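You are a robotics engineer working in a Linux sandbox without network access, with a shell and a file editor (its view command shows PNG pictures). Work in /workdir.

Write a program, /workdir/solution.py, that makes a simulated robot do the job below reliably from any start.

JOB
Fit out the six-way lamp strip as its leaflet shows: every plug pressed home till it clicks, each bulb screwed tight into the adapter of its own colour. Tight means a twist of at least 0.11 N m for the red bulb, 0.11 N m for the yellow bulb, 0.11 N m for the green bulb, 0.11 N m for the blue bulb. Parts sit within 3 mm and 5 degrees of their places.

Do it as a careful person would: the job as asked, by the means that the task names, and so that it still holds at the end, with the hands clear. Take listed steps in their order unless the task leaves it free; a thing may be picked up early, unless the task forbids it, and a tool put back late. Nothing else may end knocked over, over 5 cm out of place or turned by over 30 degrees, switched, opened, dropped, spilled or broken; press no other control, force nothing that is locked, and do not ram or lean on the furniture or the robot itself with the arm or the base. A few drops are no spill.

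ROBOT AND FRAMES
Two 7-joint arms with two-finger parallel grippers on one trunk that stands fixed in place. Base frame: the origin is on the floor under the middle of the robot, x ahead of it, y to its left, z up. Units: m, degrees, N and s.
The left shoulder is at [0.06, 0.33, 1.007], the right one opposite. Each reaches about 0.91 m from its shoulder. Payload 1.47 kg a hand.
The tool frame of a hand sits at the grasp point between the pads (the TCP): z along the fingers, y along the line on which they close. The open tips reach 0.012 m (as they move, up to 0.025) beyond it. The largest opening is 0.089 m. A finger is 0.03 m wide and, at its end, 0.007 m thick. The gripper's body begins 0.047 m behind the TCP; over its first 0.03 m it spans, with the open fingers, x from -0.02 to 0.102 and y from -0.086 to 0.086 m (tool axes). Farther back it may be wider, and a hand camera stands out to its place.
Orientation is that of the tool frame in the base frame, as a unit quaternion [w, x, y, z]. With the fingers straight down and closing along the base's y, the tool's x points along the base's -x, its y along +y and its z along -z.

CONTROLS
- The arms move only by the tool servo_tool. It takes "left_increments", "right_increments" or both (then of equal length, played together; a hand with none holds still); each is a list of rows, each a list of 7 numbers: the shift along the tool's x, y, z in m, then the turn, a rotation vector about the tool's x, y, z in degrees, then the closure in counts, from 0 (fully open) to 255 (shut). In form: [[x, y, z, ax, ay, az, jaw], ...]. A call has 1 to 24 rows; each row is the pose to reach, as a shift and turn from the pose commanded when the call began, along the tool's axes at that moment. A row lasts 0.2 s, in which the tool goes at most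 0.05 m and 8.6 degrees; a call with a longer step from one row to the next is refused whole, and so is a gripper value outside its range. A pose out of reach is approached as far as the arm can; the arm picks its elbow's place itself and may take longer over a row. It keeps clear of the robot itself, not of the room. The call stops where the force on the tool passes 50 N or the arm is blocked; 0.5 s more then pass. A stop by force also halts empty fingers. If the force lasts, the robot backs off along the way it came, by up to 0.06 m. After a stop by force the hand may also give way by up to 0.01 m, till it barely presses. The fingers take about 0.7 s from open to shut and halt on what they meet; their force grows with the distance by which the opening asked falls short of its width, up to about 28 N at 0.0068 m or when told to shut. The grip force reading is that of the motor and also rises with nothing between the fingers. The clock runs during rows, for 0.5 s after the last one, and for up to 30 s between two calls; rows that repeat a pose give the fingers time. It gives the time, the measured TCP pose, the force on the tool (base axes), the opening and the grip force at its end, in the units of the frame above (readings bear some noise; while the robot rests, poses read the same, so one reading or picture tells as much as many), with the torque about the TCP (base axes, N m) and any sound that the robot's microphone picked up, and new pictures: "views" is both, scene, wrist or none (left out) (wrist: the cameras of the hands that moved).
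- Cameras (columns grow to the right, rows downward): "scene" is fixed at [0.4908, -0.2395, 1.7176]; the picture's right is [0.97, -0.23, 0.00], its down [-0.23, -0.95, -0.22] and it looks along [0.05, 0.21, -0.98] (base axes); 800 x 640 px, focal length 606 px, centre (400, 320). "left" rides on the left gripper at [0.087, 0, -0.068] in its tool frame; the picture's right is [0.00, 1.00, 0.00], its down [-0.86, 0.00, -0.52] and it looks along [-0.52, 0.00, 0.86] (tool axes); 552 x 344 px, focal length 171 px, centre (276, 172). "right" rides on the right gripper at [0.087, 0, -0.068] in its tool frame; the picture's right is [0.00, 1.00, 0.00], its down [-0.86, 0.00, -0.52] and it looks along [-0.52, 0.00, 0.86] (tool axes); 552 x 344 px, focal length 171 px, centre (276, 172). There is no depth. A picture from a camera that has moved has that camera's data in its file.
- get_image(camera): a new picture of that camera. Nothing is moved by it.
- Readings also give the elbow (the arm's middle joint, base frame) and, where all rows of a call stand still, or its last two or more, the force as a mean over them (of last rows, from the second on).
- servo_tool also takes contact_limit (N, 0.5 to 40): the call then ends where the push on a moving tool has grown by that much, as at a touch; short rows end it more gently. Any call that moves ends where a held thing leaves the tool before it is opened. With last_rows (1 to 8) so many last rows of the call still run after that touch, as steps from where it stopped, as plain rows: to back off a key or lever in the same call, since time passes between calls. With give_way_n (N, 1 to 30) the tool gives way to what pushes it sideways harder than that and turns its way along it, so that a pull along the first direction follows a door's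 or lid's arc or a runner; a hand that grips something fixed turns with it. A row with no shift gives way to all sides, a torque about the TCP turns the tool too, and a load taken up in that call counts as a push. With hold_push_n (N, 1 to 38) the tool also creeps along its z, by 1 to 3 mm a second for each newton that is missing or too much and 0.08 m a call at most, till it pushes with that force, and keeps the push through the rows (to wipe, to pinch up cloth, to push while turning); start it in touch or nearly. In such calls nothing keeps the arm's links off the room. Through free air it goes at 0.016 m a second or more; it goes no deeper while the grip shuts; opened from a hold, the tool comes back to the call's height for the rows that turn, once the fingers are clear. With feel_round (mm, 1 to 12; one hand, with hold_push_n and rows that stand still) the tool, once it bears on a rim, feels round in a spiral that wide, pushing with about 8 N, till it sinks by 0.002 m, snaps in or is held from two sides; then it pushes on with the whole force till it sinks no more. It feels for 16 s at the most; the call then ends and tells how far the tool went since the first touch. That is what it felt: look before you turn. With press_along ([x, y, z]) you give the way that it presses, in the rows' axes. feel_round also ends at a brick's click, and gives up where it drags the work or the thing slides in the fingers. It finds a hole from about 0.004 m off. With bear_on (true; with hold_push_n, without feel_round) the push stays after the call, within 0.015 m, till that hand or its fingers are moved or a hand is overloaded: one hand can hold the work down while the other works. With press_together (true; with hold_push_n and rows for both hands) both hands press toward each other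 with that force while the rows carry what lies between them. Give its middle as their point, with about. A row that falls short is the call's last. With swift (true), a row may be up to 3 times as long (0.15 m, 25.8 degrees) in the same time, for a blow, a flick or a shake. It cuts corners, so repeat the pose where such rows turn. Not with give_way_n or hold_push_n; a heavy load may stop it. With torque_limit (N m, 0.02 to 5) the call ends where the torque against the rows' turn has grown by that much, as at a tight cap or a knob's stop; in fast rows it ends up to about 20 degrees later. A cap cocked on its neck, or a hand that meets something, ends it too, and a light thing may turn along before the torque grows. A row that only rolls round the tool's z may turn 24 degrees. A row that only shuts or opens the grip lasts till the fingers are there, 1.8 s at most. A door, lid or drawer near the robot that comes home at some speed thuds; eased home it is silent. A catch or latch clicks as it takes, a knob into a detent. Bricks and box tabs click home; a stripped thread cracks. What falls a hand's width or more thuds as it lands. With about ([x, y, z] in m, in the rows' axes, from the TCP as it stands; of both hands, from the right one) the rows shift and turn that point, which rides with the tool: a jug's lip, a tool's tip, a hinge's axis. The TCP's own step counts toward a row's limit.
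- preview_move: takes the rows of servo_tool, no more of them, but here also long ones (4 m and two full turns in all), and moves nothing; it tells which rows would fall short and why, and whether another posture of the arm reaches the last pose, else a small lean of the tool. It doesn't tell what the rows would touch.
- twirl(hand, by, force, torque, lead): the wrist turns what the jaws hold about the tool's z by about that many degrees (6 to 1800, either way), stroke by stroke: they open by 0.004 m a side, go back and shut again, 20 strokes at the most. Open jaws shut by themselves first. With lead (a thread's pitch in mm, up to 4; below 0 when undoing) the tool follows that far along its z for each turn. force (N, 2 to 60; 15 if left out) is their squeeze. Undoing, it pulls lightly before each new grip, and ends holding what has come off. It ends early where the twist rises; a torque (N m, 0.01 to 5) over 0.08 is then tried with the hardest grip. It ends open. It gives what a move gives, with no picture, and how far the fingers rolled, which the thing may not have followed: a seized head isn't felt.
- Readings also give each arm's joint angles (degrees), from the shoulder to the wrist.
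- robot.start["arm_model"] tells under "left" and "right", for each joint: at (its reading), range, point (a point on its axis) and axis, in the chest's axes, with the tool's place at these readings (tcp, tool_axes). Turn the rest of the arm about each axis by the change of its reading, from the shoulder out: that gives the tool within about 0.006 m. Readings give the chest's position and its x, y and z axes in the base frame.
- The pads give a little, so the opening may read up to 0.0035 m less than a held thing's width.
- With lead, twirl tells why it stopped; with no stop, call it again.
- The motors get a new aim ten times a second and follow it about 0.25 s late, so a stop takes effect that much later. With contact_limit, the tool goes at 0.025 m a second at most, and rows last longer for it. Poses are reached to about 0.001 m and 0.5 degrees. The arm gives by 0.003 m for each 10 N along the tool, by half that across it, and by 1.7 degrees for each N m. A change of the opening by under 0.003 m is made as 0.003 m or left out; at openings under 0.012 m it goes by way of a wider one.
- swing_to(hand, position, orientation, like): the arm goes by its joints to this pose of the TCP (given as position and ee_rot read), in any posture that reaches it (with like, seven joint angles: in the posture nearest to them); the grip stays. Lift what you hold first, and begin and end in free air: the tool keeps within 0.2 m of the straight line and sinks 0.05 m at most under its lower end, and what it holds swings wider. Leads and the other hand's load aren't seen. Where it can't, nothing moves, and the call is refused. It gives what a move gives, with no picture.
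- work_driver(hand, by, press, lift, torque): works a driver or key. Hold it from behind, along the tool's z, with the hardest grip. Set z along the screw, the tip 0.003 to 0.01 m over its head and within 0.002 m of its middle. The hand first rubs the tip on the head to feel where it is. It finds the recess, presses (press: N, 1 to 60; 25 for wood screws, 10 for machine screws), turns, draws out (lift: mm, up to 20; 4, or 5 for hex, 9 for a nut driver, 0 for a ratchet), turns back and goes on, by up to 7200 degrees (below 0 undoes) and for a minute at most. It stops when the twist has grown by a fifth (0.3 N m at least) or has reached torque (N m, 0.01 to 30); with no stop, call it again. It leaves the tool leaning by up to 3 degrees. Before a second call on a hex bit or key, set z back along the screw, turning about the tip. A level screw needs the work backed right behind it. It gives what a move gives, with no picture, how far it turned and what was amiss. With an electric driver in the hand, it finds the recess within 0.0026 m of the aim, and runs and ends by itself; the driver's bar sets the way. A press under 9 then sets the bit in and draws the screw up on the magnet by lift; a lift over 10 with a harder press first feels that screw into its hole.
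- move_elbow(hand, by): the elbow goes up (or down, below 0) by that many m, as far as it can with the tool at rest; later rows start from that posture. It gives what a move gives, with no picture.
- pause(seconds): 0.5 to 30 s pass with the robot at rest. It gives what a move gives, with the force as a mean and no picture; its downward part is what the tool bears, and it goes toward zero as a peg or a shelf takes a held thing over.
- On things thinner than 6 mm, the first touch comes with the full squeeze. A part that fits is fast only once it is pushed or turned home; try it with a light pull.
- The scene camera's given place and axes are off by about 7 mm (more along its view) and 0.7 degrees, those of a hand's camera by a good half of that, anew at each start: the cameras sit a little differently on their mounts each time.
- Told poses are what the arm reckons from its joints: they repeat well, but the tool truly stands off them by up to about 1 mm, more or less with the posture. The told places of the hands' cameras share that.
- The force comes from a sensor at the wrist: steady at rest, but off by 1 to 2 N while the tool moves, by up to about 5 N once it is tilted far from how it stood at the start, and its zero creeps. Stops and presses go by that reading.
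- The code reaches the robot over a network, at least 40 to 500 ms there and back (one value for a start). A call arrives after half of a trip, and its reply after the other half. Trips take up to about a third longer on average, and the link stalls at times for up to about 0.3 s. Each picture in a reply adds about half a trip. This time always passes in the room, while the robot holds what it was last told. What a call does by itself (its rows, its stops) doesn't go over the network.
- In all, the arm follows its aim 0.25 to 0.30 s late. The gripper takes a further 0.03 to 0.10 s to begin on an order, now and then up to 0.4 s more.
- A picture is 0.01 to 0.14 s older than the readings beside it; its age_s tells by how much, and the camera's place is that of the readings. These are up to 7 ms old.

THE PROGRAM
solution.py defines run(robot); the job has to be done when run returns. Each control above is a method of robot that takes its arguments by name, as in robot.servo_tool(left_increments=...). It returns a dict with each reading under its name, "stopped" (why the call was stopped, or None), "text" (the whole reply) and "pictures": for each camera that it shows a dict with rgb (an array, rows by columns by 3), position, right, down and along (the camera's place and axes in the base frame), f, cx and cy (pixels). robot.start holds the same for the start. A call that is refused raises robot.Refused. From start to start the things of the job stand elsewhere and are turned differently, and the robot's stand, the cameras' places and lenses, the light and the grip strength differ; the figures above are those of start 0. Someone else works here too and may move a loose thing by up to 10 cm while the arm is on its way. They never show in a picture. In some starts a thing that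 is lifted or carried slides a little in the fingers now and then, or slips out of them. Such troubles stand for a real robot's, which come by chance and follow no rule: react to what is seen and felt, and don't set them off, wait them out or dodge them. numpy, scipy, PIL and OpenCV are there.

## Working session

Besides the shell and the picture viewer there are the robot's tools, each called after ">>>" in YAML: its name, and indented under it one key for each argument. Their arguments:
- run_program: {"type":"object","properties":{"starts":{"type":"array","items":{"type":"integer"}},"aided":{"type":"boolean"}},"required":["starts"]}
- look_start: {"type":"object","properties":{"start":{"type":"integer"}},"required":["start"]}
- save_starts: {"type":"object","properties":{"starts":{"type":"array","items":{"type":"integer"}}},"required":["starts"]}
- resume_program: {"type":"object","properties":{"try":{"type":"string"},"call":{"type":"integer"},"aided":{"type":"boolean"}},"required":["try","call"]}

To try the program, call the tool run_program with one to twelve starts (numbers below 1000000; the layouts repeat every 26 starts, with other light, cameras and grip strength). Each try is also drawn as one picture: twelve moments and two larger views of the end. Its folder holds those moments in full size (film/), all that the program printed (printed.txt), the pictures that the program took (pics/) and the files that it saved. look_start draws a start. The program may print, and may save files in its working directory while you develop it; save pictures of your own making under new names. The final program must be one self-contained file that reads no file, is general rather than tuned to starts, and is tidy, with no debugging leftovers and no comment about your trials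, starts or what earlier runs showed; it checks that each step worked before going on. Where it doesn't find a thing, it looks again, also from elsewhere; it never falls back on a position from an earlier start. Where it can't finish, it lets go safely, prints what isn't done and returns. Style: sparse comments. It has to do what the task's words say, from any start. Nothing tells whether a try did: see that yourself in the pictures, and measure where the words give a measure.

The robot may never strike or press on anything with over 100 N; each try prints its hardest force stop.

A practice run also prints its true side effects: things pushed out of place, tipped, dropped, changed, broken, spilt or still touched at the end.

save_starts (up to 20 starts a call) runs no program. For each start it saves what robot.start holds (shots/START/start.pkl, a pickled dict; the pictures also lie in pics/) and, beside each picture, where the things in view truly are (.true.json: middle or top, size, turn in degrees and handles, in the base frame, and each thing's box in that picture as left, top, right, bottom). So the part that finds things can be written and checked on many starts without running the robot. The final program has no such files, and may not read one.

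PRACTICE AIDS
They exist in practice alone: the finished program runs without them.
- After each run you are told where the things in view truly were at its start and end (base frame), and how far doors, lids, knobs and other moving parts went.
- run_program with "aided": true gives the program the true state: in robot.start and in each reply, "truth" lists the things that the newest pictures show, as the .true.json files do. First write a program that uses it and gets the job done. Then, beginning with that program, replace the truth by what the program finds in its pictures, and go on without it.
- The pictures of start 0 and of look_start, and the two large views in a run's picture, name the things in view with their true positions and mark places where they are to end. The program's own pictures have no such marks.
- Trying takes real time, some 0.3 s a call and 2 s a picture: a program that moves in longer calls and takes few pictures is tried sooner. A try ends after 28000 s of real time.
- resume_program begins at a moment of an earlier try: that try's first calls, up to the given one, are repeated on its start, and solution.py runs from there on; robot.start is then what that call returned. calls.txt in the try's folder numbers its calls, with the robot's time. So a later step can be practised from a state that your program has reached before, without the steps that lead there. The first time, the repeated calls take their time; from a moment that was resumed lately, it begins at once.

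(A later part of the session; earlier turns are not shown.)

>>> run_program:
  starts: [7,8,9,10,11,12,13,14,15,16,17,18]
  aided: true

```text
start 7: the program ran to its end; ended at 16 s after 11 calls; force stops 0; side effects: none; picture: runs/027_start7/film.png
truly, at the start (base frame, m): dome night light middle [0.468, 0.171, 0.754], turned 45.0 degrees; dome night light middle [0.53, 0.096, 0.754], turned -173.0 degrees; red bulb adapter middle [0.349, -0.011, 0.75], turned 94.0 degrees; yellow bulb adapter middle [0.537, -0.117, 0.777], turned -125.0 degrees; green bulb adapter middle [0.607, -0.003, 0.75], turned -134.0 degrees; blue bulb adapter middle [0.695, -0.21, 0.75], turned -119.0 degrees; red bulb middle [0.614, -0.255, 0.749], turned 136.0 degrees; yellow bulb middle [0.437, -0.109, 0.749], turned -67.0 degrees; green bulb middle [0.284, 0.099, 0.747], turned 139.0 degrees; blue bulb middle [0.753, -0.126, 0.749], turned -85.0 degrees; lamp strip leaflet middle [0.731, 0.204, 0.863], turned -45.0 degrees
truly, at the end (base frame, m): dome night light middle [0.468, 0.171, 0.754], turned 45.0 degrees; dome night light middle [0.53, 0.096, 0.754], turned -173.0 degrees; red bulb adapter middle [0.349, -0.011, 0.75], turned 94.0 degrees; yellow bulb adapter middle [0.537, -0.117, 0.777], turned -125.0 degrees; green bulb adapter middle [0.607, -0.003, 0.75], turned -134.0 degrees; blue bulb adapter middle [0.695, -0.21, 0.75], turned -119.0 degrees; red bulb middle [0.614, -0.255, 0.749], turned 136.0 degrees; yellow bulb middle [0.437, -0.109, 0.749], turned -67.0 degrees; green bulb middle [0.284, 0.099, 0.747], turned 139.0 degrees; blue bulb middle [0.753, -0.126, 0.749], turned -85.0 degrees; lamp strip leaflet middle [0.731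, 0.204, 0.863], turned -45.0 degrees; stopper rod middle [0.791, -0.214, 0.806], turned -45.0 degrees; stand post middle [0.75, -0.255, 0.8], turned -45.0 degrees; bean hopper middle [0.841, -0.163, 0.778], turned -45.0 degrees

start 8: the program ran to its end; ended at 17 s after 11 calls; force stops 0; side effects: none; picture: runs/027_start8/film.png
truly, at the start (base frame, m): dome night light middle [0.231, 0.109, 0.754], turned 101.0 degrees; dome night light middle [0.411, 0.208, 0.754], turned -57.0 degrees; red bulb adapter middle [0.293, 0.042, 0.75], turned 122.0 degrees; yellow bulb adapter middle [0.669, -0.063, 0.751], turned -133.0 degrees; green bulb adapter middle [0.656, -0.154, 0.75], turned 20.0 degrees; blue bulb adapter middle [0.513, -0.175, 0.75], turned 110.0 degrees; red bulb middle [0.449, -0.135, 0.749], turned -126.0 degrees; yellow bulb middle [0.438, 0.093, 0.772], turned -45.0 degrees; green bulb middle [0.542, 0.077, 0.749], turned -141.0 degrees; blue bulb middle [0.389, -0.05, 0.749], turned -53.0 degrees; lamp strip leaflet middle [0.759, 0.225, 0.863], turned -44.0 degrees
truly, at the end (base frame, m): dome night light middle [0.231, 0.109, 0.754], turned 101.0 degrees; dome night light middle [0.411, 0.208, 0.754], turned -57.0 degrees; red bulb adapter middle [0.293, 0.042, 0.75], turned 122.0 degrees; yellow bulb adapter middle [0.669, -0.063, 0.751], turned -133.0 degrees; green bulb adapter middle [0.656, -0.154, 0.75], turned 20.0 degrees; blue bulb adapter middle [0.513, -0.175, 0.75], turned 110.0 degrees; red bulb middle [0.449, -0.135, 0.749], turned -126.0 degrees; yellow bulb middle [0.438, 0.093, 0.772], turned -45.0 degrees; green bulb middle [0.542, 0.077, 0.749], turned -141.0 degrees; blue bulb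 middle [0.389, -0.05, 0.749], turned -53.0 degrees; lamp strip leaflet middle [0.759, 0.225, 0.863], turned -44.0 degrees; stopper rod middle [0.755, -0.178, 0.806], turned -45.0 degrees; bean hopper middle [0.806, -0.127, 0.778], turned -45.0 degrees; stand post middle [0.714, -0.219, 0.8], turned -45.0 degrees; spacer sleeve middle [0.728, -0.325, 0.745], turned -45.0 degrees

start 9: the program ran to its end; ended at 18 s after 10 calls; force stops 0; side effects: none; picture: runs/027_start9/film.png
truly, at the start (base frame, m): dome night light middle [0.356, -0.242, 0.754], turned 149.0 degrees; dome night light middle [0.538, -0.037, 0.755], turned -79.0 degrees; red bulb adapter middle [0.316, 0.221, 0.75], turned 112.0 degrees; yellow bulb adapter middle [0.542, 0.154, 0.752], turned -91.0 degrees; green bulb adapter middle [0.526, -0.13, 0.75], turned 168.0 degrees; blue bulb adapter middle [0.34, -0.153, 0.75], turned -99.0 degrees; red bulb middle [0.342, 0.029, 0.749], turned -87.0 degrees; yellow bulb middle [0.463, 0.253, 0.749], turned 8.0 degrees; green bulb middle [0.354, 0.149, 0.768], turned 173.0 degrees; blue bulb middle [0.481, -0.223, 0.749], turned 140.0 degrees; stopper rod middle [0.508, -0.31, 0.806], turned -90.0 degrees; stand post middle [0.45, -0.31, 0.8], turned -90.0 degrees; bean hopper middle [0.58, -0.31, 0.778], turned -90.0 degrees; spacer sleeve middle [0.385, -0.395, 0.745], turned -90.0 degrees; clamp knob middle [0.38, -0.485, 0.741], turned -90.0 degrees; swing arm middle [0.46, -0.488, 0.741], turned -96.0 degrees
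truly, at the end (base frame, m): dome night light middle [0.356, -0.242, 0.754], turned 149.0 degrees; dome night light middle [0.538, -0.037, 0.755], turned -79.0 degrees; red bulb adapter middle [0.316, 0.221, 0.75], turned 112.0 degrees; yellow bulb adapter middle [0.542, 0.154, 0.752], turned -91.0 degrees; green bulb adapter middle [0.526, -0.13, 0.75], turned 168.0 degrees; blue bulb adapter middle [0.34, -0.153, 0.75], turned -99.0 degrees; red bulb middle [0.342, 0.029, 0.749], turned -87.0 degrees; yellow bulb middle [0.463, 0.253, 0.749], turned 8.0 degrees; green bulb middle [0.354, 0.149, 0.768], turned 173.0 degrees; blue bulb middle [0.481, -0.223, 0.749], turned 140.0 degrees; lamp strip leaflet middle [0.773, -0.009, 0.863], turned -94.0 degrees; stopper rod middle [0.508, -0.31, 0.806], turned -90.0 degrees; bean hopper middle [0.58, -0.31, 0.778], turned -90.0 degrees; stand post middle [0.45, -0.31, 0.8], turned -90.0 degrees; spacer sleeve middle [0.385, -0.395, 0.745], turned -90.0 degrees

start 10: the program ran to its end; ended at 18 s after 11 calls; force stops 0; side effects: none; picture: runs/027_start10/film.png
truly, at the start (base frame, m): dome night light middle [0.523, -0.288, 0.754], turned -72.0 degrees; dome night light middle [0.548, -0.011, 0.753], turned -143.0 degrees; red bulb adapter middle [0.442, 0.089, 0.75], turned -129.0 degrees; yellow bulb adapter middle [0.716, -0.156, 0.75], turned 130.0 degrees; green bulb adapter middle [0.444, -0.171, 0.751], turned 30.0 degrees; blue bulb adapter middle [0.673, -0.346, 0.75], turned -49.0 degrees; red bulb middle [0.704, -0.259, 0.749], turned 129.0 degrees; yellow bulb middle [0.296, -0.038, 0.749], turned -34.0 degrees; green bulb middle [0.389, -0.114, 0.749], turned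 -12.0 degrees; blue bulb middle [0.669, -0.116, 0.75], turned -123.0 degrees; stand post middle [0.75, -0.325, 0.8], turned -45.0 degrees; stopper rod middle [0.791, -0.284, 0.806], turned -45.0 degrees; spacer sleeve middle [0.764, -0.431, 0.745], turned -45.0 degrees; bean hopper middle [0.841, -0.233, 0.778], turned -45.0 degrees; clamp knob middle [0.824, -0.499, 0.741], turned -45.0 degrees
truly, at the end (base frame, m): dome night light middle [0.523, -0.288, 0.754], turned -72.0 degrees; dome night light middle [0.548, -0.011, 0.753], turned -143.0 degrees; red bulb adapter middle [0.442, 0.089, 0.75], turned -129.0 degrees; yellow bulb adapter middle [0.716, -0.156, 0.75], turned 130.0 degrees; green bulb adapter middle [0.444, -0.171, 0.751], turned 30.0 degrees; blue bulb adapter middle [0.673, -0.346, 0.75], turned -49.0 degrees; red bulb middle [0.704, -0.259, 0.749], turned 129.0 degrees; yellow bulb middle [0.296, -0.038, 0.749], turned -34.0 degrees; green bulb middle [0.389, -0.114, 0.749], turned -12.0 degrees; blue bulb middle [0.669, -0.116, 0.75], turned -123.0 degrees; lamp strip leaflet middle [0.79, 0.087, 0.863], turned -47.0 degrees; stopper rod middle [0.791, -0.284, 0.806], turned -45.0 degrees; stand post middle [0.75, -0.325, 0.8], turned -45.0 degrees; bean hopper middle [0.841, -0.233, 0.778], turned -45.0 degrees

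start 11: the program ran to its end; ended at 20 s after 11 calls; force stops 0; side effects: none; picture: runs/027_start11/film.png
truly, at the start (base frame, m): dome night light middle [0.341, -0.027, 0.754], turned 149.0 degrees; dome night light middle [0.398, 0.18, 0.753], turned -97.0 degrees; red bulb adapter middle [0.356, 0.062, 0.777], turned -45.0 degrees; yellow bulb adapter middle [0.602, 0.032, 0.754], turned -113.0 degrees; green bulb adapter middle [0.425, -0.11, 0.75], turned 174.0 degrees; blue bulb adapter middle [0.749, -0.097, 0.756], turned -161.0 degrees; red bulb middle [0.663, -0.054, 0.749], turned -119.0 degrees; yellow bulb middle [0.493, 0.131, 0.749], turned 96.0 degrees; green bulb middle [0.538, -0.214, 0.749], turned -117.0 degrees; blue bulb middle [0.594, -0.27, 0.749], turned -143.0 degrees; stand post middle [0.75, -0.255, 0.8], turned -45.0 degrees; stopper rod middle [0.791, -0.214, 0.806], turned -45.0 degrees; spacer sleeve middle [0.764, -0.361, 0.745], turned -45.0 degrees; bean hopper middle [0.841, -0.163, 0.778], turned -45.0 degrees; clamp knob middle [0.824, -0.428, 0.741], turned -45.0 degrees; lamp strip leaflet middle [0.74, 0.21, 0.863], turned -47.0 degrees
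truly, at the end (base frame, m): dome night light middle [0.341, -0.027, 0.754], turned 149.0 degrees; dome night light middle [0.398, 0.18, 0.753], turned -97.0 degrees; red bulb adapter middle [0.356, 0.062, 0.777], turned -45.0 degrees; yellow bulb adapter middle [0.602, 0.032, 0.754], turned -113.0 degrees; green bulb adapter middle [0.425, -0.11, 0.75], turned 174.0 degrees; blue bulb adapter middle [0.749, -0.097, 0.756], turned -161.0 degrees; red bulb middle [0.663, -0.054, 0.749], turned -119.0 degrees; yellow bulb middle [0.493, 0.131, 0.749], turned 96.0 degrees; green bulb middle [0.538, -0.214, 0.749], turned -117.0 degrees; blue bulb middle [0.594, -0.27, 0.749], turned -143.0 degrees; lamp strip leaflet middle [0.74, 0.21, 0.863], turned -47.0 degrees; stopper rod middle [0.791, -0.214, 0.806], turned -45.0 degrees; stand post middle [0.75, -0.255, 0.8], turned -45.0 degrees; bean hopper middle [0.841, -0.163, 0.778], turned -45.0 degrees

start 12: the program ran to its end; ended at 15 s after 11 calls; force stops 0; side effects: none; picture: runs/027_start12/film.png
truly, at the start (base frame, m): dome night light middle [0.705, -0.208, 0.754], turned -94.0 degrees; dome night light middle [0.312, 0.015, 0.753], turned 20.0 degrees; red bulb adapter middle [0.518, 0.097, 0.75], turned -62.0 degrees; yellow bulb adapter middle [0.462, -0.114, 0.75], turned 47.0 degrees; green bulb adapter middle [0.658, -0.288, 0.75], turned -74.0 degrees; blue bulb adapter middle [0.528, -0.193, 0.751], turned -158.0 degrees; red bulb middle [0.727, -0.08, 0.752], turned 102.0 degrees; yellow bulb middle [0.473, 0.057, 0.772], turned -45.0 degrees; green bulb middle [0.376, -0.052, 0.752], turned 121.0 degrees; blue bulb middle [0.592, 0.036, 0.749], turned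 -16.0 degrees
truly, at the end (base frame, m): dome night light middle [0.705, -0.208, 0.754], turned -94.0 degrees; dome night light middle [0.312, 0.015, 0.753], turned 20.0 degrees; red bulb adapter middle [0.518, 0.097, 0.75], turned -62.0 degrees; yellow bulb adapter middle [0.462, -0.114, 0.75], turned 47.0 degrees; green bulb adapter middle [0.658, -0.288, 0.75], turned -74.0 degrees; blue bulb adapter middle [0.528, -0.193, 0.751], turned -158.0 degrees; red bulb middle [0.727, -0.08, 0.752], turned 102.0 degrees; yellow bulb middle [0.473, 0.057, 0.772], turned -45.0 degrees; green bulb middle [0.376, -0.052, 0.752], turned 121.0 degrees; blue bulb middle [0.592, 0.036, 0.749], turned -16.0 degrees; lamp strip leaflet middle [0.768, 0.218, 0.863], turned -44.0 degrees

start 13: the program ran to its end; ended at 22 s after 12 calls; force stops 0; side effects: none; picture: runs/027_start13/film.png
truly, at the start (base frame, m): dome night light middle [0.324, -0.008, 0.754], turned -148.0 degrees; dome night light middle [0.344, 0.208, 0.753], turned -31.0 degrees; red bulb adapter middle [0.282, 0.155, 0.751], turned 143.0 degrees; yellow bulb adapter middle [0.284, 0.044, 0.75], turned 3.0 degrees; green bulb adapter middle [0.642, -0.178, 0.75], turned -141.0 degrees; blue bulb adapter middle [0.464, -0.129, 0.75], turned -61.0 degrees; red bulb middle [0.618, 0.027, 0.752], turned -163.0 degrees; yellow bulb middle [0.51, 0.092, 0.749], turned 142.0 degrees; green bulb middle [0.538, -0.246, 0.747], turned -90.0 degrees; blue bulb middle [0.684, -0.101, 0.749], turned -72.0 degrees; stand post middle [0.714, -0.219, 0.8], turned -45.0 degrees; stopper rod middle [0.755, -0.178, 0.806], turned -45.0 degrees; spacer sleeve middle [0.728, -0.325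, 0.745], turned -45.0 degrees; bean hopper middle [0.806, -0.127, 0.778], turned -45.0 degrees
truly, at the end (base frame, m): dome night light middle [0.324, -0.008, 0.754], turned -148.0 degrees; dome night light middle [0.344, 0.208, 0.753], turned -31.0 degrees; red bulb adapter middle [0.282, 0.155, 0.751], turned 143.0 degrees; yellow bulb adapter middle [0.284, 0.044, 0.75], turned 3.0 degrees; green bulb adapter middle [0.642, -0.178, 0.75], turned -141.0 degrees; blue bulb adapter middle [0.464, -0.129, 0.75], turned -61.0 degrees; red bulb middle [0.618, 0.027, 0.752], turned -163.0 degrees; yellow bulb middle [0.51, 0.092, 0.749], turned 142.0 degrees; green bulb middle [0.538, -0.246, 0.747], turned -90.0 degrees; blue bulb middle [0.684, -0.101, 0.749], turned -72.0 degrees; lamp strip leaflet middle [0.731, 0.258, 0.863], turned -45.0 degrees; bean hopper middle [0.806, -0.127, 0.778], turned -45.0 degrees; stopper rod middle [0.755, -0.178, 0.806], turned -45.0 degrees; stand post middle [0.714, -0.219, 0.8], turned -45.0 degrees; spacer sleeve middle [0.728, -0.325, 0.745], turned -45.0 degrees

start 14: the program ran to its end; ended at 18 s after 12 calls; force stops 0; side effects: none; picture: runs/027_start14/film.png
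truly, at the start (base frame, m): dome night light middle [0.341, -0.033, 0.754], turned -126.0 degrees; dome night light middle [0.524, 0.1, 0.753], turned 50.0 degrees; red bulb adapter middle [0.302, 0.041, 0.75], turned 139.0 degrees; yellow bulb adapter middle [0.698, -0.095, 0.75], turned -126.0 degrees; green bulb adapter middle [0.7, -0.182, 0.75], turned 21.0 degrees; blue bulb adapter middle [0.59, -0.063, 0.777], turned -97.0 degrees; red bulb middle [0.422, -0.092, 0.749], turned 137.0 degrees; yellow bulb middle [0.595, 0.034, 0.749], turned -38.0 degrees; green bulb middle [0.459, 0.146, 0.749], turned -134.0 degrees; blue bulb middle [0.628, -0.239, 0.749], turned -165.0 degrees; stand post middle [0.75, -0.255, 0.8], turned -45.0 degrees; stopper rod middle [0.791, -0.214, 0.806], turned -45.0 degrees; bean hopper middle [0.841, -0.163, 0.778], turned -45.0 degrees; spacer sleeve middle [0.764, -0.361, 0.745], turned -45.0 degrees
truly, at the end (base frame, m): dome night light middle [0.341, -0.033, 0.754], turned -126.0 degrees; dome night light middle [0.524, 0.1, 0.753], turned 50.0 degrees; red bulb adapter middle [0.302, 0.041, 0.75], turned 139.0 degrees; yellow bulb adapter middle [0.698, -0.095, 0.75], turned -126.0 degrees; green bulb adapter middle [0.7, -0.182, 0.75], turned 21.0 degrees; blue bulb adapter middle [0.59, -0.063, 0.777], turned -97.0 degrees; red bulb middle [0.422, -0.092, 0.749], turned 137.0 degrees; yellow bulb middle [0.595, 0.034, 0.749], turned -38.0 degrees; green bulb middle [0.459, 0.146, 0.749], turned -134.0 degrees; blue bulb middle [0.628, -0.239, 0.749], turned -165.0 degrees; lamp strip leaflet middle [0.75, 0.194, 0.863], turned -42.0 degrees; stopper rod middle [0.791, -0.214, 0.806], turned -45.0 degrees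; stand post middle [0.75, -0.255, 0.8], turned -45.0 degrees; bean hopper middle [0.841, -0.163, 0.778], turned -45.0 degrees

start 15: the program ran to its end; ended at 18 s after 11 calls; force stops 0; side effects: none; picture: runs/027_start15/film.png
truly, at the start (base frame, m): dome night light middle [0.6, -0.225, 0.753], turned 176.0 degrees; dome night light middle [0.577, 0.187, 0.754], turned -170.0 degrees; red bulb adapter middle [0.415, 0.209, 0.75], turned 171.0 degrees; yellow bulb adapter middle [0.59, 0.067, 0.75], turned 159.0 degrees; green bulb adapter middle [0.585, -0.097, 0.75], turned 161.0 degrees; blue bulb adapter middle [0.423, -0.26, 0.75], turned -16.0 degrees; red bulb middle [0.379, -0.063, 0.749], turned 61.0 degrees; yellow bulb middle [0.394, 0.042, 0.749], turned 26.0 degrees; green bulb middle [0.388, 0.129, 0.749], turned 107.0 degrees; blue bulb middle [0.519, -0.274, 0.749], turned 131.0 degrees; stand post middle [0.5, -0.36, 0.8], turned -90.0 degrees; stopper rod middle [0.558, -0.36, 0.806], turned -90.0 degrees; bean hopper middle [0.63, -0.36, 0.778], turned -90.0 degrees; spacer sleeve middle [0.435, -0.445, 0.745], turned -90.0 degrees; clamp knob middle [0.43, -0.535, 0.741], turned -90.0 degrees; swing arm middle [0.51, -0.538, 0.741], turned -96.0 degrees
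truly, at the end (base frame, m): dome night light middle [0.6, -0.225, 0.753], turned 176.0 degrees; dome night light middle [0.577, 0.187, 0.754], turned -170.0 degrees; red bulb adapter middle [0.415, 0.209, 0.75], turned 171.0 degrees; yellow bulb adapter middle [0.59, 0.067, 0.75], turned 159.0 degrees; green bulb adapter middle [0.585, -0.097, 0.75], turned 161.0 degrees; blue bulb adapter middle [0.423, -0.26, 0.75], turned -16.0 degrees; red bulb middle [0.379, -0.063, 0.749], turned 61.0 degrees; yellow bulb middle [0.394, 0.042, 0.749], turned 26.0 degrees; green bulb middle [0.388, 0.129, 0.749], turned 107.0 degrees; blue bulb middle [0.519, -0.274, 0.749], turned 131.0 degrees; lamp strip leaflet middle [0.827, -0.099, 0.863], turned -96.0 degrees; stopper rod middle [0.558, -0.36, 0.806], turned -90.0 degrees; bean hopper middle [0.63, -0.36, 0.778], turned -90.0 degrees; stand post middle [0.5, -0.36, 0.8], turned -90.0 degrees

start 16: the program ran to its end; ended at 16 s after 10 calls; force stops 0; side effects: none; picture: runs/027_start16/film.png
truly, at the start (base frame, m): dome night light middle [0.221, -0.192, 0.754], turned 106.0 degrees; dome night light middle [0.447, -0.245, 0.753], turned 16.0 degrees; red bulb adapter middle [0.226, -0.295, 0.75], turned 82.0 degrees; yellow bulb adapter middle [0.425, -0.391, 0.75], turned -179.0 degrees; green bulb adapter middle [0.239, -0.62, 0.75], turned 55.0 degrees; blue bulb adapter middle [0.346, -0.686, 0.75], turned -168.0 degrees; red bulb middle [0.231, -0.428, 0.749], turned 79.0 degrees; yellow bulb middle [0.441, -0.509, 0.749], turned -63.0 degrees; green bulb middle [0.426, -0.581, 0.749], turned 180.0 degrees; blue bulb middle [0.375, -0.516, 0.772], turned -90.0 degrees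; lamp strip leaflet middle [0.698, -0.449, 0.863], turned -89.0 degrees; stopper rod middle [0.408, -0.76, 0.806], turned -90.0 degrees
truly, at the end (base frame, m): dome night light middle [0.221, -0.192, 0.754], turned 106.0 degrees; dome night light middle [0.447, -0.245, 0.753], turned 16.0 degrees; red bulb adapter middle [0.226, -0.295, 0.75], turned 82.0 degrees; yellow bulb adapter middle [0.425, -0.391, 0.75], turned -179.0 degrees; green bulb adapter middle [0.239, -0.62, 0.75], turned 55.0 degrees; blue bulb adapter middle [0.346, -0.686, 0.75], turned -168.0 degrees; red bulb middle [0.231, -0.428, 0.749], turned 79.0 degrees; yellow bulb middle [0.441, -0.509, 0.749], turned -63.0 degrees; green bulb middle [0.426, -0.581, 0.749], turned 180.0 degrees; blue bulb middle [0.375, -0.516, 0.772], turned -90.0 degrees; lamp strip leaflet middle [0.698, -0.449, 0.863], turned -89.0 degrees

start 17: the program ran to its end; ended at 21 s after 11 calls; force stops 0; side effects: none; picture: runs/027_start17/film.png
truly, at the start (base frame, m): dome night light middle [0.575, 0.04, 0.753], turned -80.0 degrees; dome night light middle [0.408, -0.08, 0.753], turned 174.0 degrees; red bulb adapter middle [0.279, 0.053, 0.75], turned 131.0 degrees; yellow bulb adapter middle [0.703, -0.093, 0.75], turned -152.0 degrees; green bulb adapter middle [0.647, -0.282, 0.75], turned -60.0 degrees; blue bulb adapter middle [0.688, -0.169, 0.75], turned 43.0 degrees; red bulb middle [0.506, -0.182, 0.749], turned 102.0 degrees; yellow bulb middle [0.504, 0.13, 0.752], turned 70.0 degrees; green bulb middle [0.347, -0.008, 0.749], turned 171.0 degrees; blue bulb middle [0.595, -0.064, 0.772], turned -45.0 degrees; lamp strip leaflet middle [0.752, 0.232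, 0.863], turned -44.0 degrees; stand post middle [0.75, -0.255, 0.8], turned -45.0 degrees
truly, at the end (base frame, m): dome night light middle [0.575, 0.04, 0.753], turned -80.0 degrees; dome night light middle [0.408, -0.08, 0.753], turned 174.0 degrees; red bulb adapter middle [0.279, 0.053, 0.75], turned 131.0 degrees; yellow bulb adapter middle [0.703, -0.093, 0.75], turned -152.0 degrees; green bulb adapter middle [0.647, -0.282, 0.75], turned -60.0 degrees; blue bulb adapter middle [0.688, -0.169, 0.75], turned 43.0 degrees; red bulb middle [0.506, -0.182, 0.749], turned 102.0 degrees; yellow bulb middle [0.504, 0.13, 0.752], turned 70.0 degrees; green bulb middle [0.347, -0.008, 0.749], turned 171.0 degrees; blue bulb middle [0.595, -0.064, 0.772], turned -45.0 degrees; lamp strip leaflet middle [0.752, 0.232, 0.863], turned -44.0 degrees; stopper rod middle [0.791, -0.214, 0.806], turned -45.0 degrees; bean hopper middle [0.841, -0.163, 0.778], turned -45.0 degrees; stand post middle [0.75, -0.255, 0.8], turned -45.0 degrees

start 18: the program ran to its end; ended at 15 s after 11 calls; force stops 0; side effects: none; picture: runs/027_start18/film.png
truly, at the start (base frame, m): dome night light middle [0.497, 0.202, 0.754], turned 150.0 degrees; dome night light middle [0.425, 0.259, 0.754], turned -112.0 degrees; red bulb adapter middle [0.397, -0.005, 0.75], turned 135.0 degrees; yellow bulb adapter middle [0.684, 0.007, 0.75], turned 109.0 degrees; green bulb adapter middle [0.706, -0.136, 0.75], turned -89.0 degrees; blue bulb adapter middle [0.605, -0.148, 0.777], turned -163.0 degrees; red bulb middle [0.462, -0.079, 0.749], turned 110.0 degrees; yellow bulb middle [0.547, 0.15, 0.749], turned -176.0 degrees; green bulb middle [0.612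, 0.063, 0.749], turned -65.0 degrees; blue bulb middle [0.729, -0.066, 0.749], turned -148.0 degrees; lamp strip leaflet middle [0.755, 0.256, 0.863], turned -45.0 degrees
truly, at the end (base frame, m): dome night light middle [0.497, 0.202, 0.754], turned 150.0 degrees; dome night light middle [0.425, 0.259, 0.754], turned -112.0 degrees; red bulb adapter middle [0.397, -0.005, 0.75], turned 135.0 degrees; yellow bulb adapter middle [0.684, 0.007, 0.75], turned 109.0 degrees; green bulb adapter middle [0.706, -0.136, 0.75], turned -89.0 degrees; blue bulb adapter middle [0.605, -0.148, 0.777], turned -163.0 degrees; red bulb middle [0.462, -0.079, 0.749], turned 110.0 degrees; yellow bulb middle [0.547, 0.15, 0.749], turned -176.0 degrees; green bulb middle [0.612, 0.063, 0.749], turned -65.0 degrees; blue bulb middle [0.729, -0.066, 0.749], turned -148.0 degrees; lamp strip leaflet middle [0.755, 0.256, 0.863], turned -45.0 degrees; stopper rod middle [0.791, -0.143, 0.806], turned -45.0 degrees; bean hopper middle [0.841, -0.092, 0.778], turned -45.0 degrees; stand post middle [0.75, -0.184, 0.8], turned -45.0 degrees; spacer sleeve middle [0.764, -0.29, 0.745], turned -45.0 degrees
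```

```bash
cd /workdir && ls && ls runs && wc -l src/*.py
```

```text
build.py
exp
lf.sh
lg.sh
lib.py
mont.py
pics
runs
shots
solution.py
src
start0
sub.py
tmp
003_start21
004_start0
005_start0
006_start0
007_start0
008_start0
009_start0
010_start0
011_start0
012_start0
013_start1
013_start2
013_start3
013_start4
013_start5
013_start6
014_start0
015_start0
015_start1
015_start3
015_start5
016_start3
017_start3
018_start5
019_start5
020_start0
020_start5
021_start0
022_start0
023_start0
024_start1
024_start2
024_start3
024_start5
025_start1
026_start1
027_start10
027_start11
027_start12
027_start13
027_start14
027_start15
027_start16
027_start17
027_start18
027_start7
027_start8
027_start9
  110 src/a_geom.py
  232 src/b_solids.py
  238 src/c_vision.py
  197 src/d_parts.py
  129 src/e_arm.py
  106 src/f_hand.py
  136 src/g_plan.py
  213 src/h_cell.py
  262 src/i_handling.py
  121 src/j_job.py
 1744 total
```

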